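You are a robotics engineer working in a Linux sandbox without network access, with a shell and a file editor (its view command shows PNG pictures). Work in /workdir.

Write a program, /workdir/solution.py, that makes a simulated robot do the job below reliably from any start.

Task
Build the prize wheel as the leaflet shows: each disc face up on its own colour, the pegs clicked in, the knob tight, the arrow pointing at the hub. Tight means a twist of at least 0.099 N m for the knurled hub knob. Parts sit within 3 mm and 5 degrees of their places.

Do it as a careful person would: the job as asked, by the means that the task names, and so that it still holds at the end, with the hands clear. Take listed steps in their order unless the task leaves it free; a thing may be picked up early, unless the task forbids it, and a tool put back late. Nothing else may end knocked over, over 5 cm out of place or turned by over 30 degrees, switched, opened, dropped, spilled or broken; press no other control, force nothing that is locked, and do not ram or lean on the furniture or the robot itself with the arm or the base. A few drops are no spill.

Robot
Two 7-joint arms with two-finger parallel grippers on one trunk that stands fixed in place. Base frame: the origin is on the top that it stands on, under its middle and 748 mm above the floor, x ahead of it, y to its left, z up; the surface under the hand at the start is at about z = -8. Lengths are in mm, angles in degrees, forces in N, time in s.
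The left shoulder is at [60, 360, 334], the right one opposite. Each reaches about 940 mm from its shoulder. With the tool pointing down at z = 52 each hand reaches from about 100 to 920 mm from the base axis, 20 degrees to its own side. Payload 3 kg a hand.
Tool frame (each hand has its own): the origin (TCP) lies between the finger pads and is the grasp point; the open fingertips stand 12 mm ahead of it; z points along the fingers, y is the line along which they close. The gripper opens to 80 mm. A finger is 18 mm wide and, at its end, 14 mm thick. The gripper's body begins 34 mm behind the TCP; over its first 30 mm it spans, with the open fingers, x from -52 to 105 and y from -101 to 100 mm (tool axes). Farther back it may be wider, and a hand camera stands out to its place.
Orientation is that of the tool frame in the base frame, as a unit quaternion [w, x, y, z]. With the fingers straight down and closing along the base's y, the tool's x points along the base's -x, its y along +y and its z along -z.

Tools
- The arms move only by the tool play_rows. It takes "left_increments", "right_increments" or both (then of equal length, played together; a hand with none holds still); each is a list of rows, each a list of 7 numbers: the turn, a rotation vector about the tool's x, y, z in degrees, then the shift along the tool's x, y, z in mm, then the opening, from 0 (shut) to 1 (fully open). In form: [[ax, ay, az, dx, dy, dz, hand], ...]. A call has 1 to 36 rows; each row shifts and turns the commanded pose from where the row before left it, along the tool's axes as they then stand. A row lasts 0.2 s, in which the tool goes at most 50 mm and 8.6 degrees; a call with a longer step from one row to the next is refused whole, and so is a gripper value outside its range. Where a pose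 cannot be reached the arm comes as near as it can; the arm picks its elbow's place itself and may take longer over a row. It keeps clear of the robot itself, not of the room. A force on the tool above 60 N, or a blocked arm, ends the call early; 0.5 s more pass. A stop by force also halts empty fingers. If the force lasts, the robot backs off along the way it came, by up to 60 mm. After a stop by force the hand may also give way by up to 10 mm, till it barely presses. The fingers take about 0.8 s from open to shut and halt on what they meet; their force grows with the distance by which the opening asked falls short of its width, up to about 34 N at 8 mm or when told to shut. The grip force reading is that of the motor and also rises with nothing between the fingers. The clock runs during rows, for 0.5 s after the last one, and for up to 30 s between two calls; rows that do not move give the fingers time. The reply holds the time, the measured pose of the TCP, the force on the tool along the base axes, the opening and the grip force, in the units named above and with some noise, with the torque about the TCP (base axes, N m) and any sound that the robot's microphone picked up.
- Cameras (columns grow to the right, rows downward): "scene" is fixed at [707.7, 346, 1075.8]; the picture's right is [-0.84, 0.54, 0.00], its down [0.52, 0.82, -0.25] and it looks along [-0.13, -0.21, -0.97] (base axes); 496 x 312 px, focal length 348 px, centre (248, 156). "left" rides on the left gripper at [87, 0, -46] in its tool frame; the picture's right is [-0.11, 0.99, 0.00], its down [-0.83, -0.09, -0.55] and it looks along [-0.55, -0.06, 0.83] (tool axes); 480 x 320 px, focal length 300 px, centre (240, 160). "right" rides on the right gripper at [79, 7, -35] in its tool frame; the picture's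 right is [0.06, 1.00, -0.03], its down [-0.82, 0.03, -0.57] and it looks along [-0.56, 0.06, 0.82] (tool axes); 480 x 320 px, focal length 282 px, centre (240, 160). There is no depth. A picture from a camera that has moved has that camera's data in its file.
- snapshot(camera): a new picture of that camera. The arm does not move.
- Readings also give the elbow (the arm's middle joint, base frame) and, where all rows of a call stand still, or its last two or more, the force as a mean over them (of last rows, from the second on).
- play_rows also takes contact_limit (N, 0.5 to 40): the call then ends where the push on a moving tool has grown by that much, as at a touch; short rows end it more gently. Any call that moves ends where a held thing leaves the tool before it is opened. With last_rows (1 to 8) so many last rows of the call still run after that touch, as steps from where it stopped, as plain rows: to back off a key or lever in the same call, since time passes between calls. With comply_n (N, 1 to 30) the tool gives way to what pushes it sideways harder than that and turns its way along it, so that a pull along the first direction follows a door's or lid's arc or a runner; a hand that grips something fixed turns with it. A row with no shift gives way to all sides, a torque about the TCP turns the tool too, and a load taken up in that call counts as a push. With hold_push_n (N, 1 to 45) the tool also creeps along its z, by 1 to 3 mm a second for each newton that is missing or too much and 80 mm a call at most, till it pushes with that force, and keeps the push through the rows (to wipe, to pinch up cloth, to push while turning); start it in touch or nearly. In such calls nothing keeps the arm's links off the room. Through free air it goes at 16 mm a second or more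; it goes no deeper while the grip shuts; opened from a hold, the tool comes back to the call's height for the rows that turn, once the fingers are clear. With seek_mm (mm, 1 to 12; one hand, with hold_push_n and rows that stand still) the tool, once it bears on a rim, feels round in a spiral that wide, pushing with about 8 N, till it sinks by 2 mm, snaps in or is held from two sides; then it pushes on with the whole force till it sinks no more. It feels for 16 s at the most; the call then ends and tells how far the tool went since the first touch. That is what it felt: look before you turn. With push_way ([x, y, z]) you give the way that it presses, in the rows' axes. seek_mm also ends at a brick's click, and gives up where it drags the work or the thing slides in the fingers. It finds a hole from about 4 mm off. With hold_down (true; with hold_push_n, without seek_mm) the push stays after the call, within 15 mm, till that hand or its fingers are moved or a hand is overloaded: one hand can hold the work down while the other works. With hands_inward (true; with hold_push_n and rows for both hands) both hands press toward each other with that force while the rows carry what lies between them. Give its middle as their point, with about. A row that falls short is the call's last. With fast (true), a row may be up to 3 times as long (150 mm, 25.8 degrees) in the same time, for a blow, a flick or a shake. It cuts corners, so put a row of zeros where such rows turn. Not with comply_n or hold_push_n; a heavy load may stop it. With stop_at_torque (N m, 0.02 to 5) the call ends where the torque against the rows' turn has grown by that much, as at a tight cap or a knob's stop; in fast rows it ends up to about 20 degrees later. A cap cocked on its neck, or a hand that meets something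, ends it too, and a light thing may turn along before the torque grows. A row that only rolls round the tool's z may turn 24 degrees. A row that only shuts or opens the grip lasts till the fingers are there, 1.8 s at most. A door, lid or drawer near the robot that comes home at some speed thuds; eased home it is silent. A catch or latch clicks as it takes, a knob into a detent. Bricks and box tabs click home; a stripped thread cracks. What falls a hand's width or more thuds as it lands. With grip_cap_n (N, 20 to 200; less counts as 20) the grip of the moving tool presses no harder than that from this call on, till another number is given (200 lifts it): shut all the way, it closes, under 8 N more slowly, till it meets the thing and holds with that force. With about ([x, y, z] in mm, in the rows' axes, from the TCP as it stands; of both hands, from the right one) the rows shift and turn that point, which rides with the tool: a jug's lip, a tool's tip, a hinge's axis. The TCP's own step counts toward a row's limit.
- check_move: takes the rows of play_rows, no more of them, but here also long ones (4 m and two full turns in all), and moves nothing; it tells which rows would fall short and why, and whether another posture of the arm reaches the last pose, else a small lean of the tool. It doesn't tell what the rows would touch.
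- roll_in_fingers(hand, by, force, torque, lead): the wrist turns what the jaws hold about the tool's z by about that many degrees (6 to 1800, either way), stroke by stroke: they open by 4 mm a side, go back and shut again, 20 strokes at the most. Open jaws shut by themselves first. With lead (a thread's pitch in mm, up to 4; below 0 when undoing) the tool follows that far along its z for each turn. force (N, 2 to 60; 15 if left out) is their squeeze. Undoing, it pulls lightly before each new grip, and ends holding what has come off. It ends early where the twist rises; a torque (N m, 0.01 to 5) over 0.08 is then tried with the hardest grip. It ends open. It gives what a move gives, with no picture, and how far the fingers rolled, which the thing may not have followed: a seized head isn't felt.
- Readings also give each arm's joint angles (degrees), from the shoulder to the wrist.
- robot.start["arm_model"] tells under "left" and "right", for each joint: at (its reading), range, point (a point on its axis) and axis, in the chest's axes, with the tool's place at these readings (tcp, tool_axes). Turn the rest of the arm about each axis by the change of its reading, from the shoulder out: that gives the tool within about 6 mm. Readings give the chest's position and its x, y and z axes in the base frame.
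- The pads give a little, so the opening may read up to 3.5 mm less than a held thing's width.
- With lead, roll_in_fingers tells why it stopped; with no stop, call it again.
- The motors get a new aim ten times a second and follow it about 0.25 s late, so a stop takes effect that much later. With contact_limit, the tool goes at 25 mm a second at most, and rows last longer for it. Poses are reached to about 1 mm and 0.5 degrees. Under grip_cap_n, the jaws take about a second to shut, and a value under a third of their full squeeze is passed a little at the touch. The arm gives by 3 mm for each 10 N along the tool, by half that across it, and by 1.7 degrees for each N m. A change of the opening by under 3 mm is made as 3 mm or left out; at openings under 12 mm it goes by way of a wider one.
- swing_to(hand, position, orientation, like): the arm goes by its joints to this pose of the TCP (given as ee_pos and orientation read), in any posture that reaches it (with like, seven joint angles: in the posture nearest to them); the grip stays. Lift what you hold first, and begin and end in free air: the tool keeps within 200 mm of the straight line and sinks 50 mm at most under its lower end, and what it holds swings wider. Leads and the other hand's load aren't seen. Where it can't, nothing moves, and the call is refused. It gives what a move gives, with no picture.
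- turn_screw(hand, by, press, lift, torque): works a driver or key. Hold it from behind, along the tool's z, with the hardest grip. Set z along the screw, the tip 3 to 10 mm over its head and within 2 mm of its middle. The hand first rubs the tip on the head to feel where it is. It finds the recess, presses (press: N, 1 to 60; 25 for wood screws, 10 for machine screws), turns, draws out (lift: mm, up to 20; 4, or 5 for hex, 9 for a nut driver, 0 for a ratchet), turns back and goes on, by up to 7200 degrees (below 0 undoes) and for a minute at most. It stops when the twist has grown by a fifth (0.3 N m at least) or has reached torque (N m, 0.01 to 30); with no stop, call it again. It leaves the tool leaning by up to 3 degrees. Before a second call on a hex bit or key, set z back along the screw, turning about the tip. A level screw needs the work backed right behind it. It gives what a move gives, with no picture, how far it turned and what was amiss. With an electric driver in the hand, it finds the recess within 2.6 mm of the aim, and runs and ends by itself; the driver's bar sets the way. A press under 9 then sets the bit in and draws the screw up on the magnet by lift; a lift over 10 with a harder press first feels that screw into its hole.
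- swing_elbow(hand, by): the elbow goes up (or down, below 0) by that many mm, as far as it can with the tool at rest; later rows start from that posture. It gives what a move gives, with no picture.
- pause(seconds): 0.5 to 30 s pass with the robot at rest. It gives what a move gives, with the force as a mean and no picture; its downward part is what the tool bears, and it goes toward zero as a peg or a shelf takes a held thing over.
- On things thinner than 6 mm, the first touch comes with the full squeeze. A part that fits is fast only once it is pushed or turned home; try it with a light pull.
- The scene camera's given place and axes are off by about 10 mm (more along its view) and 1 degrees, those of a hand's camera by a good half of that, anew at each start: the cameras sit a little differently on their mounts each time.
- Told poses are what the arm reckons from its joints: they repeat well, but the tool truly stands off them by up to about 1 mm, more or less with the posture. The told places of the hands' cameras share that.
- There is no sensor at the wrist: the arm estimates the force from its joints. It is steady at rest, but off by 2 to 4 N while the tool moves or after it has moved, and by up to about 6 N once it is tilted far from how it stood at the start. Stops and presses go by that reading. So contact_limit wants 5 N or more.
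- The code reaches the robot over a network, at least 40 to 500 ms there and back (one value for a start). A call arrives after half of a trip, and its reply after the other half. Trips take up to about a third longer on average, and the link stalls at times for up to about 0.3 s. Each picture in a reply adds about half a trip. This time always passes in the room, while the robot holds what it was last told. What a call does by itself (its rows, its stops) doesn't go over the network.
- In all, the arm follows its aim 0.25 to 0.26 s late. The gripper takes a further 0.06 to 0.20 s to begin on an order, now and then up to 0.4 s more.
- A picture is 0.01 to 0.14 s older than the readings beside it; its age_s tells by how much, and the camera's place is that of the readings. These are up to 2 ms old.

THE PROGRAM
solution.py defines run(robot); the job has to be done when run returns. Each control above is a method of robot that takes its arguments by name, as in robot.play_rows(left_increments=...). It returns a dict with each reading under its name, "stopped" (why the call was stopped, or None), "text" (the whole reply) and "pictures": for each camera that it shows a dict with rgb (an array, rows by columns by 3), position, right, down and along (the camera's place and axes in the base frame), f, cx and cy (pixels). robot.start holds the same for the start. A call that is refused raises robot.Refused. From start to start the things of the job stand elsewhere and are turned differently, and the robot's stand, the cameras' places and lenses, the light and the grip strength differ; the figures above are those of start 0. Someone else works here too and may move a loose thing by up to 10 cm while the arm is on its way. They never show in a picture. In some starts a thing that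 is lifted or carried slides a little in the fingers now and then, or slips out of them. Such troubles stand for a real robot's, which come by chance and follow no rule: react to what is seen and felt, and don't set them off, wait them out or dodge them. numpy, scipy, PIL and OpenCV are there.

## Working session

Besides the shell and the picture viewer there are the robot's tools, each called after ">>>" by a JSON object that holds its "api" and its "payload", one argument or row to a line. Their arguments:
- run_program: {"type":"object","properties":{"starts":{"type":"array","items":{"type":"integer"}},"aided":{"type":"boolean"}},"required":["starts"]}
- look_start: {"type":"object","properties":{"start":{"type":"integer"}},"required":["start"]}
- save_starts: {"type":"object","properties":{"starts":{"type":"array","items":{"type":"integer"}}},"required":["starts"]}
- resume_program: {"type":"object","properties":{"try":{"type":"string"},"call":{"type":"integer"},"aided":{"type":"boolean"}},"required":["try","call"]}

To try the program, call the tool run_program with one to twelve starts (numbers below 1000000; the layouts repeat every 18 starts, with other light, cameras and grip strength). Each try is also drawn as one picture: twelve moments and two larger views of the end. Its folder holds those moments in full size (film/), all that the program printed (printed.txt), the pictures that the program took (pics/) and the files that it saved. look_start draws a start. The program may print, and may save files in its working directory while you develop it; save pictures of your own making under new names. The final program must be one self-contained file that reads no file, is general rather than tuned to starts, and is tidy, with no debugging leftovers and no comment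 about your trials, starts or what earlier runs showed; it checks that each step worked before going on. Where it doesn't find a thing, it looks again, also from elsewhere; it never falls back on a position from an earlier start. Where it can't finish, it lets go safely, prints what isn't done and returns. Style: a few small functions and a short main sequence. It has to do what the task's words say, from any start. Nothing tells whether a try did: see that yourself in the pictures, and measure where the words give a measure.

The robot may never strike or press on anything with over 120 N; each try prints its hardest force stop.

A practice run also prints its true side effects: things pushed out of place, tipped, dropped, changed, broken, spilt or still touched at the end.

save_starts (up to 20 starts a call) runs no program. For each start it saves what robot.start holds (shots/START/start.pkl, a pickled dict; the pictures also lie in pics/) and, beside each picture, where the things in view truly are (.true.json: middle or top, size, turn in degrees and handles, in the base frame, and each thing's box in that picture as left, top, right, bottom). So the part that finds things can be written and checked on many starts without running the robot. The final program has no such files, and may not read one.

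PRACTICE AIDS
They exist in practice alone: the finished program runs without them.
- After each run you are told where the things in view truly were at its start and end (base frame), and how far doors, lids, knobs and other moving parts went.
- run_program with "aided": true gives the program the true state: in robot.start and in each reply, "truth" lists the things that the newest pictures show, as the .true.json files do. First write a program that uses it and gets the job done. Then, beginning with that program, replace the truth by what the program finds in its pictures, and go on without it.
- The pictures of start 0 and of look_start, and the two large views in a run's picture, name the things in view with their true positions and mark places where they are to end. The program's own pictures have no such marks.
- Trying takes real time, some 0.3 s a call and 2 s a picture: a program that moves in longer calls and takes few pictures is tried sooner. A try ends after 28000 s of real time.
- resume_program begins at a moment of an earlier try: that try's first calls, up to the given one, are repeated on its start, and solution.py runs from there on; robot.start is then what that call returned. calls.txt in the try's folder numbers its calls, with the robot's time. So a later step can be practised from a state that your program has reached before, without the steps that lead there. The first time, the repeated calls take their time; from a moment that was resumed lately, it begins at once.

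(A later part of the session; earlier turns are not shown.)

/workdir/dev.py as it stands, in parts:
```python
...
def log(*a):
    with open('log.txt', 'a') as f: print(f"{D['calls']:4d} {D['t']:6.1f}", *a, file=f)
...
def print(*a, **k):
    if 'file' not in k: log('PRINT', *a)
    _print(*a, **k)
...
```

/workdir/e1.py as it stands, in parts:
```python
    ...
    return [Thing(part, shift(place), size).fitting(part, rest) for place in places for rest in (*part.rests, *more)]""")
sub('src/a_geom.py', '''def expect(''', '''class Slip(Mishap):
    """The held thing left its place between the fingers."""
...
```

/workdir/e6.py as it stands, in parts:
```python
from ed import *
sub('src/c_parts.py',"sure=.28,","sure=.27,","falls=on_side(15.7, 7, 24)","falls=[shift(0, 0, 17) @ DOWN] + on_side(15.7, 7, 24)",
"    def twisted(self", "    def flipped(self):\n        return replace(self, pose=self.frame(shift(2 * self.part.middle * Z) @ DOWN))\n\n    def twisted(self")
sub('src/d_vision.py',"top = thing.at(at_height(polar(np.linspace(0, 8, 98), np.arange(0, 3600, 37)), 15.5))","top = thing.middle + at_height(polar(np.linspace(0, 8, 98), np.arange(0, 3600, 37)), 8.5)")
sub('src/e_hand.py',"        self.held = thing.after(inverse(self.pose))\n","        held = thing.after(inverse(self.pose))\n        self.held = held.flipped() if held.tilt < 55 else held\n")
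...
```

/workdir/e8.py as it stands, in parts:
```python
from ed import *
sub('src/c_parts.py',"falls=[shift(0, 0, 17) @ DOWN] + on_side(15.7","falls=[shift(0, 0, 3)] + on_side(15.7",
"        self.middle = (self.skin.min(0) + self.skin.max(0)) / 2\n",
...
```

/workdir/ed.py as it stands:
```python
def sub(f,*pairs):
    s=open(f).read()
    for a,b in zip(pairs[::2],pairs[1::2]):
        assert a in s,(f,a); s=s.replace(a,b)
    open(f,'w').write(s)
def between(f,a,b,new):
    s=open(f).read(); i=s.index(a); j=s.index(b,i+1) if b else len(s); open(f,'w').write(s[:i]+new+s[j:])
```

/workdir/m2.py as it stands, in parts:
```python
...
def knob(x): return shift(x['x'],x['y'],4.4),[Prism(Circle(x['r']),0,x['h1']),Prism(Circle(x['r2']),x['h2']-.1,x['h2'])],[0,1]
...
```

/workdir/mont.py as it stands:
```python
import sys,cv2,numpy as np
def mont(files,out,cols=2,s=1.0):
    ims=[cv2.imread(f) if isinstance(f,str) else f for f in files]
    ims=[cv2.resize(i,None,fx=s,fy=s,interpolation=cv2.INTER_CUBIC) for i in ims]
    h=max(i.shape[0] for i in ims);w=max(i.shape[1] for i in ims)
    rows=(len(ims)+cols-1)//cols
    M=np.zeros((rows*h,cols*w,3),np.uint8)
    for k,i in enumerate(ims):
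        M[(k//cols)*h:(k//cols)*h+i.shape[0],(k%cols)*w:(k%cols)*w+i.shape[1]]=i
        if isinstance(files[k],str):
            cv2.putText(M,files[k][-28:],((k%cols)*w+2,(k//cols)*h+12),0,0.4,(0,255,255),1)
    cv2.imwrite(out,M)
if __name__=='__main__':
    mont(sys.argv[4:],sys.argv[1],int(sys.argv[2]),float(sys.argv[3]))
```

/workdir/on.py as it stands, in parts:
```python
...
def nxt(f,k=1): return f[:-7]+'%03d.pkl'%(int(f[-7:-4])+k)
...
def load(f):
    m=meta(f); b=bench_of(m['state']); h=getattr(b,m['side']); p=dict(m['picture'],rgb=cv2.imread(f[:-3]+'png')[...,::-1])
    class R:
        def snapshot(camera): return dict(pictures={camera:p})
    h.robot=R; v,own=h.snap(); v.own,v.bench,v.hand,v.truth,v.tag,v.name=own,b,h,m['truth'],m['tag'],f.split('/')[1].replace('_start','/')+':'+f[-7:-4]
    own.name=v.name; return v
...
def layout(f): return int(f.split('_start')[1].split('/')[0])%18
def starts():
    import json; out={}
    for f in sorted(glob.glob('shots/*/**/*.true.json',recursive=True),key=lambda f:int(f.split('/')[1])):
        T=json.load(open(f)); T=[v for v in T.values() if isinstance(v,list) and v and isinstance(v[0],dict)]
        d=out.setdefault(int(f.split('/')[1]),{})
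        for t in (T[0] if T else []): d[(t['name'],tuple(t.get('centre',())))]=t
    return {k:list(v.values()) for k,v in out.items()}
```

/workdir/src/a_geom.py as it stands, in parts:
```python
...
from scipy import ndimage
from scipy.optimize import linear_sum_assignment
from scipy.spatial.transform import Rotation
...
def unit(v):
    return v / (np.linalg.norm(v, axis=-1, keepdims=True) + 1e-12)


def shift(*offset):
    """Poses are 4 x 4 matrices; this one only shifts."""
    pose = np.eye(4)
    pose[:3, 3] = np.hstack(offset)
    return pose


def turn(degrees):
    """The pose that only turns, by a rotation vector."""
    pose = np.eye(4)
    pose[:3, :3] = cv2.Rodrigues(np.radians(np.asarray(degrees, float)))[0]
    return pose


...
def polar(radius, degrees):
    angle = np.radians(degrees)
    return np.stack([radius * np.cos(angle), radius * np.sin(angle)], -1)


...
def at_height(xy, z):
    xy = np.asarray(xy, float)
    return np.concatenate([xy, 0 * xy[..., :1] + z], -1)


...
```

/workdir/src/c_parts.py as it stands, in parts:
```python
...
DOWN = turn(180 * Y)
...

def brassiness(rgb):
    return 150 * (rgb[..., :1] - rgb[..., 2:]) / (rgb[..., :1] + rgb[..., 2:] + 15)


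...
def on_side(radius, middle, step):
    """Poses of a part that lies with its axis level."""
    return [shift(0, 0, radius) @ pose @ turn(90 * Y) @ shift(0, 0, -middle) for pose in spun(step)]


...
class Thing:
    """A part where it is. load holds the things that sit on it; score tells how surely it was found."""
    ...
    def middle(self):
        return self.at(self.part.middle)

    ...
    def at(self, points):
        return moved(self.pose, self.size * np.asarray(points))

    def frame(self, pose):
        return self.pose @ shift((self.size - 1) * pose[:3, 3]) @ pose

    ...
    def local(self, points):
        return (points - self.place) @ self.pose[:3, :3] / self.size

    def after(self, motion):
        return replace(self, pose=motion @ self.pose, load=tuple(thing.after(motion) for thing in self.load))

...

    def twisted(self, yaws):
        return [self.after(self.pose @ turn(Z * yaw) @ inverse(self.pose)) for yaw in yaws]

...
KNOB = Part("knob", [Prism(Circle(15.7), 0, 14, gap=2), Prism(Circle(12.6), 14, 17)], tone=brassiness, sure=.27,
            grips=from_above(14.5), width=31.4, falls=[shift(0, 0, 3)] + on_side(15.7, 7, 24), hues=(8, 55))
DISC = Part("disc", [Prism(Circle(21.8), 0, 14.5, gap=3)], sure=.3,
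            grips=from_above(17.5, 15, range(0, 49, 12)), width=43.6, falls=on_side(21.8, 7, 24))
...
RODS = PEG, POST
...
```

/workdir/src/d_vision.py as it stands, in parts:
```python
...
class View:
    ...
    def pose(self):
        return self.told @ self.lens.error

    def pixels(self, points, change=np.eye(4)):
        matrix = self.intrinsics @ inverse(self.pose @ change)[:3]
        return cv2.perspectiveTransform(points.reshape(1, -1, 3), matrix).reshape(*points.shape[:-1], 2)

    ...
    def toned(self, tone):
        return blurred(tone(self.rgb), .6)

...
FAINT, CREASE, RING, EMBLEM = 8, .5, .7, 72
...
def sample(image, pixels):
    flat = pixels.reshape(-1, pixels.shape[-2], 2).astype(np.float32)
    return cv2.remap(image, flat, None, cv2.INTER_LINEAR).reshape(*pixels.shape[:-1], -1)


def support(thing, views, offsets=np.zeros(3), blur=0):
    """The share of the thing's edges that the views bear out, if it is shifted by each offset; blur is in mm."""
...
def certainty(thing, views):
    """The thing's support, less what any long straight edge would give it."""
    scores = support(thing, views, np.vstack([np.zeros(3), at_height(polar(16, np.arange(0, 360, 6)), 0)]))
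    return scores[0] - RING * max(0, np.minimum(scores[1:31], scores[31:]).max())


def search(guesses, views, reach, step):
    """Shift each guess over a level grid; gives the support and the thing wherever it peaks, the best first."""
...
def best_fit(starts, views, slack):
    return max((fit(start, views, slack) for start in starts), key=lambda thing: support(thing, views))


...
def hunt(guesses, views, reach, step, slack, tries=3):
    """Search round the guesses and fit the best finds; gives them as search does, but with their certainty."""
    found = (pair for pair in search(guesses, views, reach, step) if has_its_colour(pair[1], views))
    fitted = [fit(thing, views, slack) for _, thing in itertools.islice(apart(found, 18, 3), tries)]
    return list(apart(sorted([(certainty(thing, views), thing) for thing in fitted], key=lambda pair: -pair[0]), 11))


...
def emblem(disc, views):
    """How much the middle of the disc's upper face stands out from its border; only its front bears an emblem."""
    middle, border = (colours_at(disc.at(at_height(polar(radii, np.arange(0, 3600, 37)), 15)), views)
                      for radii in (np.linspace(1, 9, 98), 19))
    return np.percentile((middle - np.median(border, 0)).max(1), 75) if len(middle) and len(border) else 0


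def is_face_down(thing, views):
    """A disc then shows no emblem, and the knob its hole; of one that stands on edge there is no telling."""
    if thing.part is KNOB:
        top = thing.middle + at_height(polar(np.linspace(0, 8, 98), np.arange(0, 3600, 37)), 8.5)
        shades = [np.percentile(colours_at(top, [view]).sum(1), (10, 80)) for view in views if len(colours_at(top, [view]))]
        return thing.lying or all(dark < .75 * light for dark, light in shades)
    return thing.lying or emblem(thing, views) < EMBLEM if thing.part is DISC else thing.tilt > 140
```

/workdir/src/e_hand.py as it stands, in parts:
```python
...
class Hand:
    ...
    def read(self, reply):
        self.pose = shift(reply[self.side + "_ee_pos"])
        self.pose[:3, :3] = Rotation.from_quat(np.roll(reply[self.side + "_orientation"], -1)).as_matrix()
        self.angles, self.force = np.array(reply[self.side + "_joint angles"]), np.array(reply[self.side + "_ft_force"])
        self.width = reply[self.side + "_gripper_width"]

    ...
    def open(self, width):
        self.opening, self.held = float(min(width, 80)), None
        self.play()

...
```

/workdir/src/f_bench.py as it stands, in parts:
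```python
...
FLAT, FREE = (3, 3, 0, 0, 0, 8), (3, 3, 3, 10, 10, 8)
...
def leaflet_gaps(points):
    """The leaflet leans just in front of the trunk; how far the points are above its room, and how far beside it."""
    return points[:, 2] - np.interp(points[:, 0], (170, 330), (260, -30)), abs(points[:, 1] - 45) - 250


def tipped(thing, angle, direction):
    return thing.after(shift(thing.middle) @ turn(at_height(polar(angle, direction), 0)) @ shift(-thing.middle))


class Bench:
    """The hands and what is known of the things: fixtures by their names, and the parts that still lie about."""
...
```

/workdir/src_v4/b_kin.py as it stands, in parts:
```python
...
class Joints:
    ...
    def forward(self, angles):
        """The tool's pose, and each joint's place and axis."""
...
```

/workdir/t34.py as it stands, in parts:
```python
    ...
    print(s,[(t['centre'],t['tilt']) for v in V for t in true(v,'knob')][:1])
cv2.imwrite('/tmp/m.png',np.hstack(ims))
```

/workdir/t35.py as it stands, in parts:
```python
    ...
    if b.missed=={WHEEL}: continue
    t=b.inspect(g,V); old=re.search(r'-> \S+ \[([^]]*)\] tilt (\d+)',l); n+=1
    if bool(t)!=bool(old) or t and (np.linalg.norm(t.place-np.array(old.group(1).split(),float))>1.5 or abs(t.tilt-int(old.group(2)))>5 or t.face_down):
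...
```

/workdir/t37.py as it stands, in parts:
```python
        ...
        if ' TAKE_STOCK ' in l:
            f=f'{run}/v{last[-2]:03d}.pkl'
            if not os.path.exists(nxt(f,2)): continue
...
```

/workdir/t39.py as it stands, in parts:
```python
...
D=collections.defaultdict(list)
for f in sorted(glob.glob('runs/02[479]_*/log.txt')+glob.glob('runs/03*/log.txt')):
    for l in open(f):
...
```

```bash
cd /workdir && cat > t40.py <<'E'
from on import *
import re
from scipy.optimize import least_squares
b=Bench(Rb); S=starts()
def leaf(n):
    t=[x for x in S[n%18] if 'leaflet' in x['name']]; return t[0] if t else None
print(leaf(9))
R=[]
for f in sorted(glob.glob('runs/02[479]_*/log.txt')+glob.glob('runs/032*/log.txt')):
    n=layout(f)
    for l in open(f):
        m=re.search(r' ([lr]) (\S+) \d+ \[([^]]*)\] F .* q \[([^]]*)\]',l)
        if not m: continue
        p=np.array(m.group(3).split(','),float)
        if p[0]>430 or not('fly' in l or 'feel_to' in l or 'blocked' in l): continue
        h=b.left if m.group(1)=='l' else b.right; q=np.array(m.group(4).split(),float)
        r=least_squares(lambda a:h.joints.forward(np.r_[a,q])[0][:3,3]-p,[-30*h.sign,10],max_nfev=15)
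        P=h.joints.forward(np.r_[r.x,q])[1]
        R.append((f[5:-8],l.split()[0],m.group(1),'blocked' in l,p,P,np.linalg.norm(r.fun),n))
pickle.dump(R,open('/tmp/arm.pkl','wb'))
for r in R:
    if r[3]: print(r[:5],r[6].round(),leaf(r[7]) and leaf(r[7])['centre'],r[5][3:].round().tolist())
E
time ./py t40.py | cut -c1-330
```

```text
None
('024_start12', '595', 'r', True, array([271.7, -17.8,  97.7])) 1.0 None [[155.0, -287.0, 638.0], [244.0, -101.0, 304.0], [244.0, -101.0, 304.0], [272.0, -17.0, 197.0]]
('032_start40', '1117', 'l', True, array([328.9, 100.2,  27.8])) 1.0 None [[215.0, 271.0, 607.0], [298.0, 181.0, 234.0], [298.0, 181.0, 234.0], [330.0, 99.0, 127.0]]
('032_start40', '1118', 'l', True, array([328.8,  99.5,  22.2])) 2.0 None [[217.0, 267.0, 605.0], [298.0, 183.0, 230.0], [298.0, 183.0, 230.0], [328.0, 100.0, 123.0]]
('032_start40', '1119', 'l', True, array([329.4,  99.4,  15.3])) 0.0 None [[223.0, 261.0, 599.0], [301.0, 182.0, 222.0], [301.0, 182.0, 222.0], [329.0, 99.0, 115.0]]
('032_start40', '1140', 'l', True, array([328.9, 100.2,  17.6])) 1.0 None [[217.0, 258.0, 602.0], [296.0, 183.0, 225.0], [296.0, 183.0, 225.0], [328.0, 101.0, 118.0]]
('032_start45', '783', 'r', True, array([400.2, 201.5, 166.1])) 3.0 None [[144.0, -143.0, 563.0], [275.0, 157.0, 345.0], [275.0, 157.0, 345.0], [334.0, 220.0, 237.0]]
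real	0m3.161s
user	0m3.054s
sys	0m0.068s
```

```bash
cd /workdir && cat > t41.py <<'E'
from on import *
S=starts(); print({x['name'] for v in S.values() for x in v})
L={}
for n,v in S.items():
    for x in v:
        if 'leaflet' in x['name'] or 'instr' in x['name']: L[n%18]=x
for n in sorted(L): print(n,{k:v for k,v in L[n].items() if k not in('name','box')})
R=pickle.load(open('/tmp/arm.pkl','rb'))
def gap(P):
    w=P[4]; a,bs=leaflet_gaps(w[None]); return (w[0]-200)
rows=sorted([(np.hypot(max(0,r[5][4][0]-170),max(0,r[5][4][2]-260)),r) for r in R if abs(r[5][4][1]-45)<280],key=lambda x:x[0])
for g,r in rows[:14]+[x for x in rows if x[1][3]]: print(round(g),r[:4],r[4].round(),r[5][4].round(),r[5][3].round())
E
./py t41.py | cut -c1-250
```

```text
{'purple prize disc', 'prize wheel stand', 'arrow pointer', 'rim peg', 'red prize disc', 'green prize disc', 'yellow prize disc', 'nylon bearing', 'pointer post', 'six-colour prize wheel', 'blue prize disc', 'orange prize disc'}
10 ('027_start34', '848', 'l', False) [398. 139. 154.] [180. 107. 204.] [-194.  155.  317.]
87 ('024_start12', '595', 'r', True) [272. -18.  98.] [ 244. -101.  304.] [ 155. -287.  638.]
118 ('027_start26', '179', 'l', False) [354. 206.  60.] [288. 259. 267.] [175. 323. 637.]
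119 ('032_start40', '1135', 'l', False) [329.  99.  57.] [289. 175. 262.] [191. 290. 625.]
120 ('024_start10', '733', 'r', False) [328. 119.  60.] [290.  43. 265.] [ 178. -172.  574.]
120 ('032_start40', '1114', 'l', False) [328. 100.  56.] [290. 177. 261.] [192. 290. 624.]
126 ('032_start40', '1140', 'l', True) [329. 100.  18.] [296. 183. 225.] [217. 258. 602.]
126 ('024_start10', '581', 'r', False) [331.  30.  86.] [291. -50. 293.] [ 178. -243.  616.]
126 ('027_start26', '184', 'l', False) [355. 206.  14.] [296. 275. 222.] [226. 294. 608.]
128 ('024_start10', '586', 'r', False) [333.  30.  64.] [297. -51. 271.] [ 194. -233.  603.]
128 ('032_start40', '1118', 'l', True) [329. 100.  22.] [298. 183. 230.] [217. 267. 605.]
128 ('032_start40', '1117', 'l', True) [329. 100.  28.] [298. 181. 234.] [215. 271. 607.]
128 ('032_start45', '818', 'l', False) [323.  92. 101.] [286. 150. 316.] [133. 298. 646.]
131 ('032_start40', '1119', 'l', True) [329.  99.  15.] [301. 182. 222.] [223. 261. 599.]
87 ('024_start12', '595', 'r', True) [272. -18.  98.] [ 244. -101.  304.] [ 155. -287.  638.]
126 ('032_start40', '1140', 'l', True) [329. 100.  18.] [296. 183. 225.] [217. 258. 602.]
128 ('032_start40', '1118', 'l', True) [329. 100.  22.] [298. 183. 230.] [217. 267. 605.]
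128 ('032_start40', '1117', 'l', True) [329. 100.  28.] [298. 181. 234.] [215. 271. 607.]
131 ('032_start40', '1119', 'l', True) [329.  99.  15.] [301. 182. 222.] [223. 261. 599.]
135 ('032_start45', '783', 'r', True) [400. 202. 166.] [275. 157. 345.] [ 144. -143.  563.]
```

```bash
cd /workdir && cat > t42.py <<'E'
from on import *
import re
F=[]
for run in sorted(glob.glob('runs/02[4679]_*')+glob.glob('runs/03*')):
    last=[]
    for l in open(run+'/log.txt'):
        if ' PIC ' in l: last.append(int(l.split()[3]))
        if ' INSPECT ' in l and '-> knob' in l: F.append((f'{run}/v{last[-2]:03d}.pkl',l))
pickle.dump(F,open('/tmp/knobs.pkl','wb'))
ims=[]
for i,(f,l) in enumerate(F):
    m=re.search(r'-> \S+ \[([^]]*)\] tilt (\d+)',l); p=np.array(m.group(1).split(),float)
    if int(m.group(2))==0 and 'ERR' in l: continue
    V=[load(f),load(nxt(f))]; row=[]
    for v in V:
        c=v.pixels(p[None]+[0,0,6])[0]; sc=1.3
        row.append(cv2.convertScaleAbs(cv2.warpAffine(v.rgb[...,::-1].copy(),np.c_[np.eye(2)*sc,55-sc*c],(110,110),flags=cv2.INTER_CUBIC),alpha=1.2))
    im=np.hstack(row); cv2.putText(im,f'{i}:{m.group(2)}',(2,12),0,.45,(0,0,0),3); cv2.putText(im,f'{i}:{m.group(2)}',(2,12),0,.45,(0,255,255),1); ims.append(im)
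ims+=[0*ims[0]]*(-len(ims)%8)
cv2.imwrite('/tmp/m.png',np.vstack([np.hstack(ims[i:i+8]) for i in range(0,len(ims),8)])); print(len(F))
E
./py t42.py
```

```text
70
```

View /tmp/m.png

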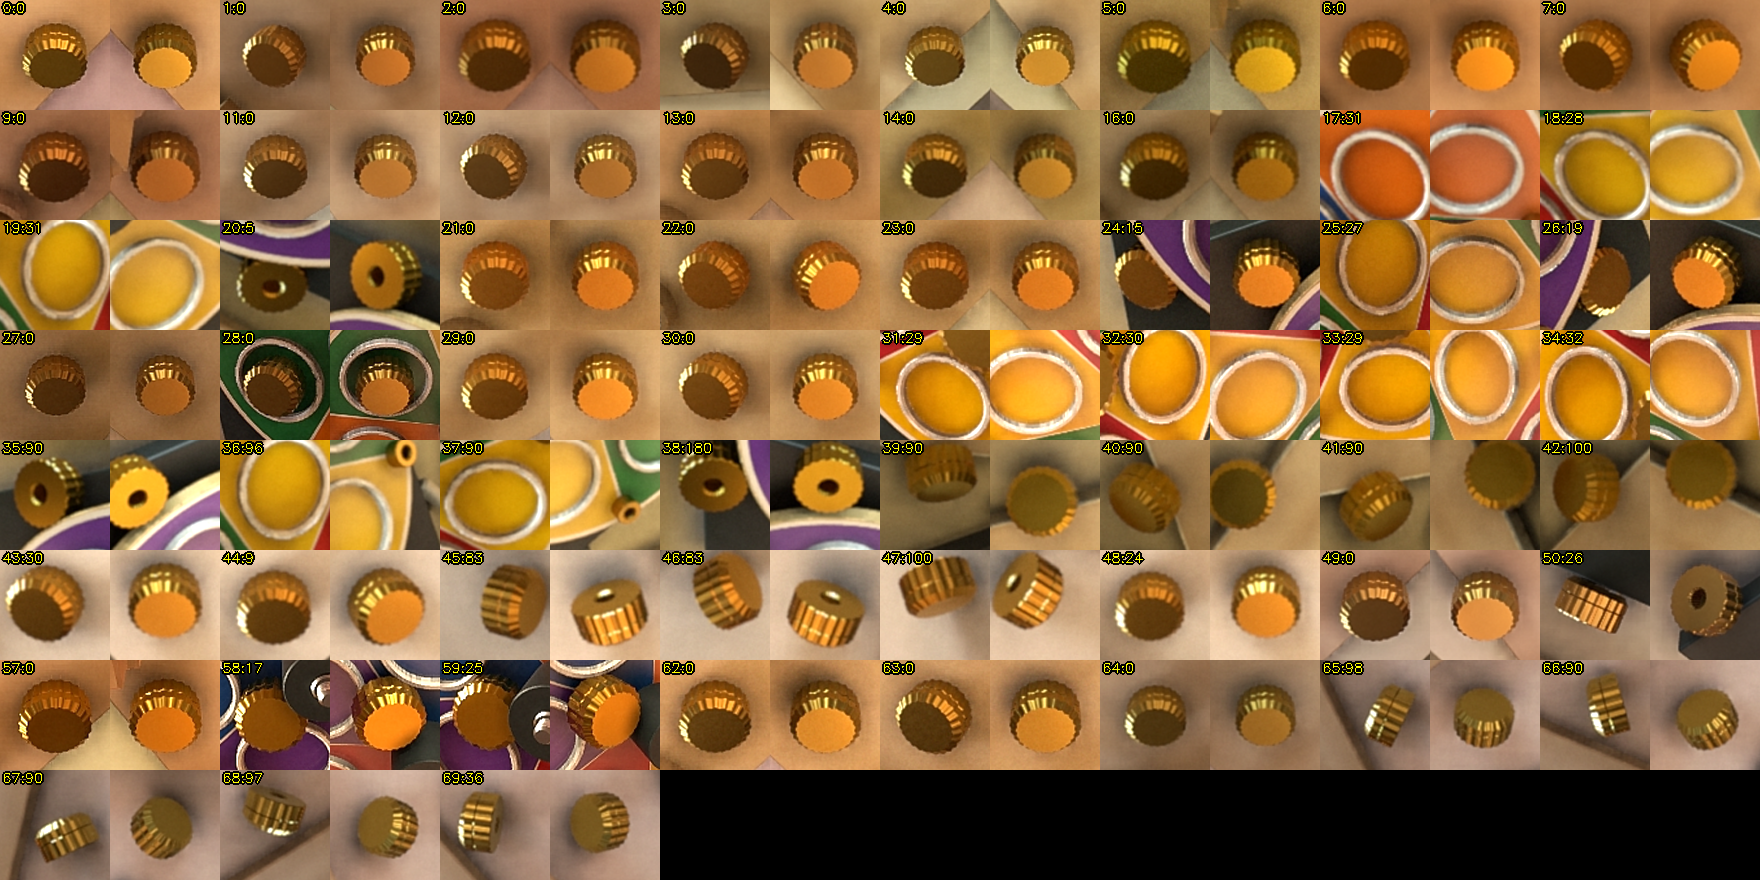

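```bash
cd /workdir && cat > t43.py <<'E'
from on import *
import re
F=pickle.load(open('/tmp/knobs.pkl','rb'))
TRUTH={i:0 for i in range(70)}
TRUTH.update({i:None for i in (17,18,19,25,31,32,33,34,36,37)}); TRUTH.update({i:180 for i in (20,35,38)}); TRUTH.update({i:90 for i in (45,46,47,50,65,66,67,68,69)}); TRUTH.update({i:50 for i in (39,40,41,42)}); TRUTH.update({58:8,59:8})
out=[]
for i,(f,l) in enumerate(F):
    V=[load(f),load(nxt(f))]; b=V[1].bench; p=np.array(re.search(r'guess \[([^]]*)\]',l).group(1).split(),float)
    g=min(b.loose,key=lambda t:np.linalg.norm(t.place-p)); b.loose.remove(g); b.missed={KNOB}
    guesses=b.guesses(KNOB,g.middle[:2],0); C=[]
    for tilt in (0,90):
        for _,level in hunt([t for t in guesses if abs(t.tilt-tilt)<45],V,20,2,FLAT,6)[:1]:
            C.append((level.pose,best_fit([level]+[tipped(level,20,d) for d in range(0,360,45)],V,FREE).pose))
    out.append((f,TRUTH[i],g.size,C))
pickle.dump(out,open('/tmp/knobs2.pkl','wb'))
E
time ./py t43.py
cat > t44.py <<'E'
from on import *
K=pickle.load(open('/tmp/knobs2.pkl','rb'))
AROUND=polar(1,np.arange(0,360,3))
def shade(rgb): return np.log(rgb.sum(-1,keepdims=True)+30)
def knurling(knob,views):
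    sums=np.zeros((2,2))
    for view in views:
        for ribbed,normal,rings in ((1,(1,0),[(15.7,z) for z in (2,5,8,11)]),(1,(.8,.6),[(14.8,14),(13.5,16)]),*[(0,(0,1),[(r,17)]) for r in (4,8,11)],*[(0,(0,-1),[(r,0)]) for r in (7.5,11,14)]):
            seen=unit(knob.local(view.pose[:3,3]))@at_height(AROUND*normal[0],normal[1]).T>.2
            px=view.pixels(knob.at([at_height(AROUND*r,z) for r,z in rings]))
            prof=sample(view.toned(shade),px).mean(0)[:,0]
            sums[ribbed]+=abs(prof-np.roll(prof,2))@seen*len(rings),seen.sum()*len(rings)
    plain,ribs=sums[:,0]/(sums[:,1]+1)
    return (ribs-plain)/(ribs+plain+.02)
for i,(f,tr,size,C) in enumerate(K):
    V=[load(f),load(nxt(f))]
    T=[Thing(KNOB,p,size) for c in C for p in c]; T=[x for t in T for x in (t,replace(t,pose=t.frame(shift(0,0,14)@DOWN)))]
    if tr==0 and i not in (0,5,24,26,28,43,44,48,52,54): continue
    print(i,tr,' | '.join(f'{a.tilt:3.0f} {certainty(a,V):.2f} {knurling(a,V):5.2f} {knurling(b,V):5.2f}' for a,b in zip(T[::2],T[1::2])))
E
time ./py t44.py
```

```text
0 0   0 0.51  0.74 -0.15 |   2 0.51  0.74 -0.16 |  90 0.28 -0.07  0.13 |  59 0.44  0.23  0.21
5 0   0 0.41  0.65 -0.11 |  10 0.42  0.42 -0.07 |  90 0.25  0.16  0.19 |  73 0.36  0.11  0.16
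17 None   0 0.17  0.11 -0.01 |  40 0.30  0.19  0.14 |  90 0.26  0.37  0.17 |  88 0.27  0.36  0.19
18 None   0 0.20  0.09 -0.10 |  27 0.39  0.16  0.08 |  90 0.24  0.51  0.51 |  88 0.28  0.45  0.46
19 None   0 0.21  0.12 -0.08 |  31 0.36  0.16  0.08 |  90 0.25  0.21  0.03 |  88 0.25  0.20 -0.04
20 180   0 0.35  0.38  0.54 |   4 0.40  0.44  0.59 |  90 0.24  0.03 -0.09 |  90 0.28  0.05 -0.12
24 0   0 0.29  0.77  0.27 |  15 0.36  0.52  0.22 |  90 0.20 -0.13 -0.15 | 103 0.25 -0.18 -0.14
25 None   0 0.21  0.10 -0.17 |  28 0.34  0.10  0.10 |  90 0.26  0.32  0.05 |  89 0.25  0.31  0.05
26 0   0 0.31  0.68  0.35 |  19 0.37  0.45  0.11 |  90 0.17 -0.02  0.11 |  62 0.33 -0.03  0.09
28 0   0 0.48  0.79  0.18 |   8 0.48  0.71  0.35 |  90 0.26 -0.03  0.07 |  90 0.26 -0.01  0.07
31 None   0 0.22  0.05 -0.17 |  29 0.42  0.10  0.14 |  90 0.24  0.26  0.13 |  85 0.25  0.33  0.10
32 None   0 0.20  0.13 -0.09 |  31 0.42  0.12  0.14 |  90 0.25  0.28  0.08 |  92 0.25  0.31  0.11
33 None   0 0.22  0.06 -0.14 |  29 0.42  0.17  0.13 |  90 0.24  0.45  0.40 |  90 0.29  0.37  0.36
34 None   0 0.20  0.05 -0.11 |  33 0.37  0.14  0.11 |  90 0.29  0.44  0.38 |  89 0.28  0.36  0.38
35 180   0 0.34  0.56  0.70 |   9 0.38  0.45  0.70 |  90 0.29 -0.09 -0.06 |  92 0.30 -0.08 -0.06
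36 None   0 0.18  0.09 -0.08 |  32 0.38  0.13  0.10 |  90 0.18  0.31  0.53 |  95 0.22  0.26  0.41
37 None   0 0.19  0.12 -0.07 |  30 0.40  0.14  0.13 |  90 0.31  0.14  0.05 |  88 0.31  0.17  0.03
38 180   0 0.32  0.54  0.72 |   9 0.34  0.45  0.70 |  90 0.26 -0.08 -0.07 |  92 0.25 -0.05 -0.00
39 50   0 0.23 -0.01 -0.14 |  18 0.28  0.02 -0.15 |  90 0.28  0.30  0.35 |  94 0.28  0.30  0.38
40 50   0 0.23  0.08 -0.06 |  35 0.45  0.40 -0.17 |  90 0.42 -0.01  0.24 |  90 0.46 -0.01  0.23
41 50   0 0.21  0.06 -0.08 |  28 0.41  0.21  0.03 |  90 0.41  0.01  0.27 |  88 0.46 -0.00  0.29
42 50   0 0.27  0.05 -0.11 |  28 0.47  0.32 -0.07 |  90 0.33  0.03  0.07 | 100 0.39 -0.22 -0.03
43 0   0 0.28  0.68 -0.12 |  30 0.48  0.02 -0.11 |  90 0.16  0.09 -0.01 |  90 0.18  0.10  0.02
44 0   0 0.29  0.65 -0.17 |   9 0.37  0.30 -0.16 |  90 0.16  0.09 -0.01 |  88 0.18  0.04 -0.03
45 90   0 0.17 -0.30 -0.35 |  40 0.24 -0.02 -0.31 |  90 0.31  0.69  0.55 |  83 0.46  0.73  0.54
46 90   0 0.18 -0.29 -0.33 |  40 0.24  0.03 -0.27 |  90 0.35  0.68  0.60 |  83 0.48  0.72  0.57
47 90   0 0.16 -0.10 -0.34 |  33 0.29  0.07 -0.28 |  90 0.35  0.69  0.54 | 100 0.49  0.56  0.69
48 0   0 0.32  0.67 -0.10 |  24 0.45  0.09 -0.17 |  90 0.23 -0.07  0.10 |  91 0.25  0.09  0.15
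50 90   0 0.25  0.12 -0.21 |  26 0.40  0.22  0.16 |  90 0.24 -0.07 -0.19 |  98 0.31  0.15  0.11
52 0   0 0.38  0.67 -0.13 |  24 0.39  0.15 -0.04 |  90 0.18 -0.16 -0.05 |  61 0.33  0.09 -0.17
54 0   0 0.41  0.71 -0.13 |   2 0.42  0.72 -0.12 |  90 0.21 -0.15 -0.05 |  66 0.35 -0.14 -0.13
58 8   0 0.33  0.70  0.27 |  17 0.41  0.44  0.04 |  90 0.20  0.03 -0.17 |  76 0.27 -0.11 -0.18
59 8   0 0.34  0.66  0.30 |  25 0.39  0.26  0.04 |  90 0.23  0.01 -0.16 |  80 0.23 -0.16 -0.18
65 90   0 0.28 -0.38 -0.59 |  34 0.36 -0.24 -0.60 |  90 0.43  0.63  0.78 |  98 0.46  0.42  0.82
66 90   0 0.27 -0.40 -0.60 |  34 0.36 -0.29 -0.66 |  90 0.43  0.70  0.80 |  92 0.44  0.59  0.81
67 90   0 0.27 -0.32 -0.57 |  17 0.31 -0.31 -0.48 |  90 0.40  0.65  0.77 |  91 0.41  0.62  0.77
68 90   0 0.26 -0.42 -0.56 |  36 0.29 -0.19 -0.60 |  90 0.39  0.64  0.52 |  97 0.46  0.58  0.79
69 90   0 0.26 -0.40 -0.60 |  36 0.40 -0.26 -0.58 |  90 0.38  0.71  0.35 |  99 0.45  0.62  0.84
real	0m31.395s
user	0m30.983s
sys	0m0.191s

real	0m2.878s
user	0m2.570s
sys	0m0.207s
```

```bash
cd /workdir && cp -r src src_v5 && cat > e9.py <<'E'
from ed import *
sub('src/a_geom.py','from scipy.optimize import linear_sum_assignment','from scipy.optimize import linear_sum_assignment, minimize')
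sub('src/c_parts.py','falls=[shift(0, 0, 3)] + on_side(15.7, 7, 24)','falls=[shift(0, 0, 17) @ DOWN] + on_side(15.7, 7, 24)',
'''def brassiness(rgb):''','''def shade(rgb):
    return np.log(rgb.sum(-1, keepdims=True) + 30)


def brassiness(rgb):''',
'''    def twisted(self, yaws):''','''    def tipped(self, angles):
        """Turned round its middle, about the x and y axes."""
        return self.after(shift(self.middle) @ turn(at_height(angles, 0)) @ shift(-self.middle))

    def twisted(self, yaws):''')
between('src/d_vision.py','def is_face_down(','zzzz','') if 0 else None
s=open('src/d_vision.py').read(); s=s[:s.index('def is_face_down(')]+'''def knurling(knob, views):
    """How much more ribbed the knob's side looks than its two faces."""
    around, sums = polar(1, np.arange(0, 360, 3)), np.zeros((2, 2))
    bands = [((1, 0), [(15.7, z) for z in (2, 5, 8, 11)]), ((.8, .6), [(14.8, 14), (13.5, 16)])]
    bands += [((0, 1), [(r, 17)]) for r in (4, 8, 11)] + [((0, -1), [(r, 0)]) for r in (7.5, 11, 14)]
    for view, ((out, up), rings) in itertools.product(views, bands):
        seen = len(rings) * (at_height(out * around, up) @ unit(knob.local(view.pose[:3, 3])) > .2)
        shades = sample(view.toned(shade), view.pixels(knob.at([at_height(r * around, z) for r, z in rings]))).mean((0, 2))
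        sums[int(out > 0)] += abs(shades - np.roll(shades, 2)) @ seen, seen.sum()
    faces, side = sums[:, 0] / (sums[:, 1] + 1)
    return (side - faces) / (side + faces + .02)


def knob_as_it_lies(level, views):
    """The knob's outline is nearly round, so its knurling has to tell how it is tipped."""
    def changed(values):
        return level.tipped(6 * values[:2]).after(shift(values[2:]))

    starts = [np.r_[polar(angle / 6, way), 0, 0, 0] for angle in range(0, 181, 20) for way in range(0, 360, 24)]
    start = max(starts, key=lambda values: knurling(changed(values), views))
    knob = changed(minimize(lambda values: -knurling(changed(values), views) - support(changed(values), views) / 2, start,
                            method="Nelder-Mead", options=dict(initial_simplex=start + 1.5 * np.eye(6, 5), maxfev=150)).x)
    return level if knurling(level, views) > knurling(knob, views) - .1 else knob


def is_face_down(thing, views):
    """A disc then shows no emblem; a thing that stands on edge counts as such until it lies."""
    if thing.lying:
        return thing.part not in RODS
    return emblem(thing, views) < EMBLEM if thing.part is DISC else thing.tilt > 90
'''
open('src/d_vision.py','w').write(s)
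E
./py e9.py; cat > t45.py <<'E'
from on import *
K=pickle.load(open('/tmp/knobs2.pkl','rb'))
import inspect as I
src=open('src/d_vision.py').read(); a=src.index('def knob_as_it_lies'); exec(src[a:src.index('def is_face_down')].replace('return level if knurling(level, views) > knurling(knob, views) - .1 else knob','return knob'))
for i,(f,tr,size,C) in list(enumerate(K))[int(sys.argv[1])::2]:
    V=[load(f),load(nxt(f))]; t0=time.time()
    T=[Thing(KNOB,c[0],size) for c in C]; R=[knob_as_it_lies(t,V) for t in T]
    if tr==0 and knurling(T[0],V)>max(.62,max(knurling(r,V) for r in R)-.07): continue
    print(i,tr,' | '.join(f'{knurling(a,V):5.2f} -> {b.tilt:3.0f} {knurling(b,V):.2f} c {certainty(b,V):.2f} dz {b.middle[2]-a.middle[2]:4.1f}' for a,b in zip(T,R)),f'{time.time()-t0:.1f}s')
E
(./py t45.py 0 > /tmp/a0 & ./py t45.py 1 > /tmp/a1; wait); sort -n /tmp/a0 /tmp/a1
```

```text
2 0  0.66 -> 106 0.79 c 0.21 dz  0.0 | -0.05 -> 115 0.79 c 0.21 dz  3.6 1.0s
3 0  0.72 -> 116 0.79 c 0.19 dz -0.2 | -0.15 -> 123 0.79 c 0.11 dz  3.3 1.0s
5 0  0.65 -> 109 0.80 c 0.20 dz -0.4 |  0.16 -> 107 0.80 c 0.19 dz  3.0 1.0s
6 0  0.70 -> 105 0.78 c 0.19 dz -0.6 | -0.00 -> 110 0.78 c 0.15 dz  3.4 1.0s
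7 0  0.65 -> 107 0.78 c 0.19 dz -1.5 |  0.02 -> 110 0.77 c 0.14 dz  1.8 1.1s
9 0  0.71 -> 108 0.80 c 0.19 dz -0.6 | -0.08 -> 115 0.82 c 0.14 dz  3.1 1.1s
10 0  0.63 -> 106 0.79 c 0.17 dz -0.8 | -0.10 -> 114 0.81 c 0.04 dz -3.8 1.2s
14 0  0.65 -> 106 0.78 c 0.18 dz -0.4 | -0.03 -> 107 0.78 c 0.18 dz  3.3 1.3s
15 0  0.54 -> 119 0.73 c 0.18 dz  0.4 |  0.14 ->   2 0.57 c 0.42 dz -8.7 1.1s
16 0  0.64 -> 103 0.77 c 0.22 dz -0.0 | -0.05 ->   5 0.64 c 0.43 dz  3.4 1.1s
17 None  0.11 -> 104 0.72 c 0.12 dz  1.3 |  0.37 ->  83 0.77 c 0.08 dz  2.9 1.0s
18 None  0.09 ->  77 0.78 c 0.07 dz 10.2 |  0.51 -> 110 0.71 c 0.04 dz  0.6 1.1s
19 None  0.12 ->  82 0.76 c 0.08 dz 14.0 |  0.21 ->  72 0.76 c 0.14 dz  3.9 1.0s
20 180  0.38 -> 119 0.85 c 0.17 dz  1.2 |  0.03 -> 121 0.84 c 0.06 dz -0.9 1.2s
22 0  0.70 -> 110 0.77 c 0.16 dz  0.3 | -0.12 -> 119 0.78 c 0.10 dz  3.2 1.0s
25 None  0.10 ->  80 0.79 c 0.06 dz 13.0 |  0.32 ->  72 0.78 c 0.11 dz  5.8 1.1s
26 0  0.68 -> 113 0.85 c 0.14 dz -1.0 | -0.02 -> 111 0.86 c 0.08 dz -2.3 1.0s
31 None  0.05 ->  82 0.67 c 0.06 dz  4.1 |  0.26 ->  74 0.79 c 0.10 dz  2.3 1.1s
32 None  0.13 ->  76 0.62 c -0.04 dz  1.2 |  0.28 ->  80 0.79 c 0.10 dz  1.7 1.0s
33 None  0.06 ->  75 0.67 c -0.07 dz  1.6 |  0.45 ->  80 0.79 c 0.00 dz  5.3 1.0s
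34 None  0.05 ->  74 0.80 c 0.07 dz 13.5 |  0.44 ->  77 0.70 c 0.04 dz  1.9 1.0s
35 180  0.56 -> 121 0.84 c 0.12 dz  0.1 | -0.09 -> 127 0.87 c 0.06 dz  0.8 1.0s
36 None  0.09 ->  82 0.51 c 0.02 dz -1.2 |  0.31 ->  82 0.79 c 0.06 dz  6.4 1.0s
37 None  0.12 ->  83 0.81 c 0.06 dz 11.9 |  0.14 ->  67 0.76 c 0.05 dz  7.8 1.0s
38 180  0.54 ->  59 0.84 c 0.21 dz  0.2 | -0.08 -> 126 0.87 c 0.06 dz  1.1 1.0s
39 50 -0.01 -> 117 0.65 c 0.10 dz -3.7 |  0.30 ->  59 0.70 c 0.15 dz  1.0 1.0s
40 50  0.08 ->  65 0.73 c 0.13 dz  3.0 | -0.01 -> 120 0.72 c 0.12 dz -0.6 0.9s
41 50  0.06 -> 113 0.75 c 0.14 dz  1.7 |  0.01 -> 116 0.74 c 0.06 dz  1.2 0.9s
42 50  0.05 ->  64 0.72 c 0.18 dz  3.5 |  0.03 ->  66 0.74 c 0.11 dz -1.8 0.9s
43 0  0.68 -> 111 0.80 c 0.20 dz -0.2 |  0.09 -> 105 0.78 c 0.08 dz -0.5 1.0s
44 0  0.65 -> 108 0.79 c 0.22 dz -0.0 |  0.09 -> 110 0.79 c 0.08 dz -0.2 1.0s
45 90 -0.30 -> 107 0.78 c 0.04 dz -0.5 |  0.69 ->  80 0.80 c 0.50 dz -1.0 1.0s
46 90 -0.29 -> 106 0.78 c 0.09 dz  1.7 |  0.68 -> 115 0.79 c 0.14 dz  1.2 1.0s
47 90 -0.10 -> 118 0.79 c 0.09 dz  4.2 |  0.69 -> 124 0.78 c 0.04 dz  3.0 0.9s
48 0  0.67 -> 105 0.79 c 0.21 dz -0.3 | -0.07 -> 108 0.77 c 0.06 dz  1.0 1.0s
50 90  0.12 ->  64 0.84 c 0.09 dz  0.1 | -0.07 ->  68 0.85 c 0.11 dz  0.7 0.9s
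51 0  0.72 -> 111 0.82 c 0.18 dz  0.5 | -0.06 ->  33 0.71 c 0.09 dz -6.6 1.0s
52 0  0.67 -> 107 0.82 c 0.17 dz -0.2 | -0.16 -> 121 0.83 c 0.04 dz  1.0 0.9s
53 0  0.65 -> 110 0.82 c 0.12 dz  0.4 | -0.01 ->   2 0.68 c 0.35 dz  3.0 1.0s
54 0  0.71 -> 117 0.83 c 0.14 dz -0.1 | -0.15 -> 111 0.82 c 0.14 dz  2.9 1.0s
55 0  0.69 -> 112 0.77 c 0.21 dz -0.8 | -0.04 -> 113 0.77 c 0.20 dz  2.6 1.0s
56 0  0.68 -> 105 0.75 c 0.26 dz -0.4 | -0.12 -> 115 0.75 c 0.20 dz  2.6 1.0s
58 8  0.70 -> 114 0.85 c 0.12 dz  0.1 |  0.03 -> 114 0.85 c 0.11 dz  0.5 1.0s
59 8  0.66 -> 112 0.84 c 0.15 dz  0.2 |  0.01 -> 120 0.86 c 0.15 dz  1.5 0.9s
60 0  0.55 -> 108 0.76 c 0.20 dz -0.8 | -0.08 -> 111 0.77 c 0.15 dz  2.6 0.9s
61 0  0.57 -> 124 0.75 c 0.15 dz -0.4 | -0.04 ->  64 0.72 c 0.12 dz  3.5 1.0s
62 0  0.72 -> 118 0.81 c 0.17 dz  0.3 | -0.17 -> 115 0.82 c 0.10 dz  3.8 0.9s
63 0  0.70 -> 116 0.82 c 0.16 dz  0.3 |  0.02 ->  65 0.79 c 0.09 dz  1.7 0.9s
64 0  0.67 -> 108 0.79 c 0.22 dz -0.5 | -0.09 -> 111 0.79 c 0.18 dz  2.2 0.9s
65 90 -0.38 ->  86 0.76 c 0.27 dz  1.4 |  0.63 ->  72 0.80 c 0.11 dz  0.4 0.9s
66 90 -0.40 ->  87 0.78 c 0.25 dz  0.6 |  0.70 ->  71 0.81 c 0.12 dz  2.0 0.9s
67 90 -0.32 ->  87 0.75 c 0.27 dz  1.6 |  0.65 ->  70 0.81 c 0.11 dz  1.3 0.9s
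68 90 -0.42 ->  87 0.77 c 0.24 dz  0.9 |  0.64 ->  76 0.80 c 0.12 dz -0.4 0.9s
69 90 -0.40 ->  88 0.78 c 0.33 dz  3.8 |  0.71 ->  90 0.75 c 0.38 dz -0.6 0.9s
```

```bash
cd /workdir && cat > e10.py <<'E'
from ed import *
sub('src/d_vision.py','''    around, sums = polar(1, np.arange(0, 360, 3)), np.zeros((2, 2))''','''    around, sums = polar(1, np.arange(0, 360, 3)), np.ones((2, 2))''',
'''sums[:, 0] / (sums[:, 1] + 1)''','''sums[:, 0] / sums[:, 1]''')
between('src/d_vision.py','def knob_as_it_lies','def is_face_down','''def knob_as_it_lies(level, views):
    """The knob's outline is nearly round, so its knurling has to tell how it is tipped."""
    def changed(values):
        return level.tipped(6 * values[:2]).after(shift(values[2:]))

    def misfit(values):
        return -knurling(changed(values), views) - support(changed(values), views) / 2

    start = min((np.r_[polar(angle / 6, way), 0, 0, 0] for angle in range(0, 181, 20) for way in range(0, 360, 24)), key=misfit)
    best = minimize(misfit, start, method="Nelder-Mead", options=dict(initial_simplex=start + 1.5 * np.eye(6, 5), maxfev=200))
    return level if misfit(0 * start) < best.fun + .12 else changed(best.x)


''')
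E
./py e10.py; grep -c "def is_face_down" src/d_vision.py; cat > t45.py <<'E'
from on import *
K=pickle.load(open('/tmp/knobs2.pkl','rb'))
src=open('src/d_vision.py').read(); a=src.index('def knob_as_it_lies'); exec(src[a:src.index('def is_face_down')].replace('return level if misfit(0 * start) < best.fun + .12 else changed','return changed'))
M=lambda t,V:knurling(t,V)+support(t,V)/2
for i,(f,tr,size,C) in list(enumerate(K))[int(sys.argv[1])::2]:
    V=[load(f),load(nxt(f))]; t0=time.time()
    T=[Thing(KNOB,c[0],size) for c in C]; R=[knob_as_it_lies(t,V) for t in T]
    if tr==0 and M(T[0],V)>max(.8,max(M(r,V) for r in R)-.07): continue
    print(i,tr,' | '.join(f'{M(a,V):5.2f} -> {b.tilt:3.0f} {M(b,V):.2f} k {knurling(b,V):.2f} c {certainty(b,V):.2f} dz {b.middle[2]-a.middle[2]:4.1f}' for a,b in zip(T,R)))
E
(./py t45.py 0 > /tmp/a0 & ./py t45.py 1 > /tmp/a1; wait); sort -n /tmp/a0 /tmp/a1
```

```text
1
7 0  0.86 ->   3 0.95 k 0.69 c 0.51 dz -1.1 |  0.18 ->   1 0.96 k 0.70 c 0.50 dz  2.1
15 0  0.75 ->   4 0.78 k 0.57 c 0.42 dz  0.8 |  0.23 ->   1 0.75 k 0.56 c 0.36 dz -7.8
17 None  0.21 ->  92 0.60 k 0.54 c 0.11 dz  1.6 |  0.50 ->  90 0.62 k 0.55 c 0.12 dz  0.8
18 None  0.18 ->  57 0.44 k 0.32 c 0.22 dz -0.3 |  0.59 ->  94 0.62 k 0.52 c 0.19 dz  1.7
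19 None  0.23 ->  69 0.40 k 0.38 c 0.02 dz  0.8 |  0.35 ->  93 0.66 k 0.55 c 0.20 dz  2.2
20 180  0.55 -> 176 0.82 k 0.62 c 0.40 dz  0.8 |  0.16 ->  64 0.69 k 0.66 c 0.04 dz  0.0
25 None  0.21 ->  51 0.46 k 0.36 c 0.16 dz -0.8 |  0.45 ->  86 0.65 k 0.59 c 0.12 dz  2.6
26 0  0.83 ->   4 0.93 k 0.75 c 0.34 dz -1.6 |  0.08 ->   2 0.93 k 0.76 c 0.33 dz -7.3
31 None  0.16 -> 101 0.52 k 0.37 c 0.29 dz -1.0 |  0.39 ->  89 0.70 k 0.63 c 0.12 dz  2.6
32 None  0.23 ->  61 0.41 k 0.31 c 0.19 dz  0.4 |  0.40 ->  88 0.76 k 0.64 c 0.21 dz  1.2
33 None  0.17 ->  58 0.43 k 0.32 c 0.21 dz -2.0 |  0.54 ->  91 0.68 k 0.60 c 0.15 dz  3.9
34 None  0.16 ->  76 0.53 k 0.38 c 0.27 dz  1.7 |  0.55 ->  89 0.58 k 0.47 c 0.22 dz  0.7
35 180  0.72 -> 180 0.95 k 0.76 c 0.37 dz  0.7 |  0.06 ->  53 0.81 k 0.75 c 0.11 dz -2.6
36 None  0.19 ->  74 0.45 k 0.32 c 0.20 dz -0.3 |  0.40 ->  89 0.76 k 0.65 c 0.21 dz  4.9
37 None  0.21 ->  68 0.75 k 0.68 c 0.11 dz 13.5 |  0.31 ->  53 0.52 k 0.42 c 0.17 dz  3.2
38 180  0.70 -> 176 0.94 k 0.76 c 0.35 dz  0.9 |  0.06 ->  55 0.82 k 0.75 c 0.14 dz -2.3
39 50  0.11 ->  60 0.62 k 0.49 c 0.26 dz  1.8 |  0.42 ->  41 0.77 k 0.56 c 0.41 dz -1.5
40 50  0.20 ->  53 0.67 k 0.48 c 0.36 dz  0.4 |  0.20 ->  41 0.76 k 0.54 c 0.43 dz -1.7
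41 50  0.17 ->  57 0.71 k 0.55 c 0.33 dz -0.7 |  0.22 ->  48 0.77 k 0.57 c 0.41 dz -3.6
42 50  0.19 ->  53 0.69 k 0.51 c 0.37 dz -0.0 |  0.20 ->  42 0.80 k 0.57 c 0.46 dz -1.0
44 0  0.79 ->   6 0.84 k 0.67 c 0.32 dz  0.4 |  0.18 ->  14 0.76 k 0.59 c 0.33 dz -7.6
45 90 -0.20 ->  80 0.80 k 0.69 c 0.22 dz -0.5 |  0.84 ->  80 1.04 k 0.79 c 0.49 dz -1.1
46 90 -0.19 ->  80 0.78 k 0.67 c 0.20 dz -0.8 |  0.85 ->  80 1.05 k 0.79 c 0.51 dz -1.1
47 90 -0.01 ->  80 1.00 k 0.75 c 0.50 dz  4.4 |  0.84 ->  91 0.87 k 0.70 c 0.33 dz -0.1
50 90  0.25 -> 118 1.08 k 0.81 c 0.53 dz -2.9 |  0.06 -> 119 1.08 k 0.80 c 0.54 dz  0.6
58 8  0.86 ->  11 0.99 k 0.79 c 0.37 dz  0.4 |  0.13 ->  39 0.83 k 0.77 c 0.11 dz -0.6
59 8  0.82 ->  12 0.96 k 0.78 c 0.35 dz  0.1 |  0.13 ->  46 0.80 k 0.75 c 0.09 dz -1.8
60 0  0.76 ->   4 0.81 k 0.57 c 0.48 dz -0.5 |  0.07 ->   2 0.82 k 0.58 c 0.46 dz  2.7
61 0  0.77 ->   4 0.79 k 0.57 c 0.43 dz -0.0 |  0.10 ->   2 0.79 k 0.58 c 0.43 dz  3.1
65 90 -0.23 ->  86 0.93 k 0.73 c 0.37 dz  3.6 |  0.83 ->  86 0.92 k 0.73 c 0.36 dz -1.7
66 90 -0.24 ->  87 0.92 k 0.78 c 0.26 dz  0.8 |  0.91 ->  87 0.94 k 0.73 c 0.38 dz -0.8
67 90 -0.17 ->  82 0.90 k 0.77 c 0.26 dz  0.3 |  0.83 ->  87 0.90 k 0.71 c 0.36 dz -0.6
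68 90 -0.27 ->  87 0.88 k 0.76 c 0.23 dz  0.9 |  0.83 ->  85 0.91 k 0.72 c 0.36 dz -1.2
69 90 -0.25 ->  88 0.94 k 0.77 c 0.33 dz  3.8 |  0.90 ->  90 0.93 k 0.74 c 0.38 dz -0.6
```

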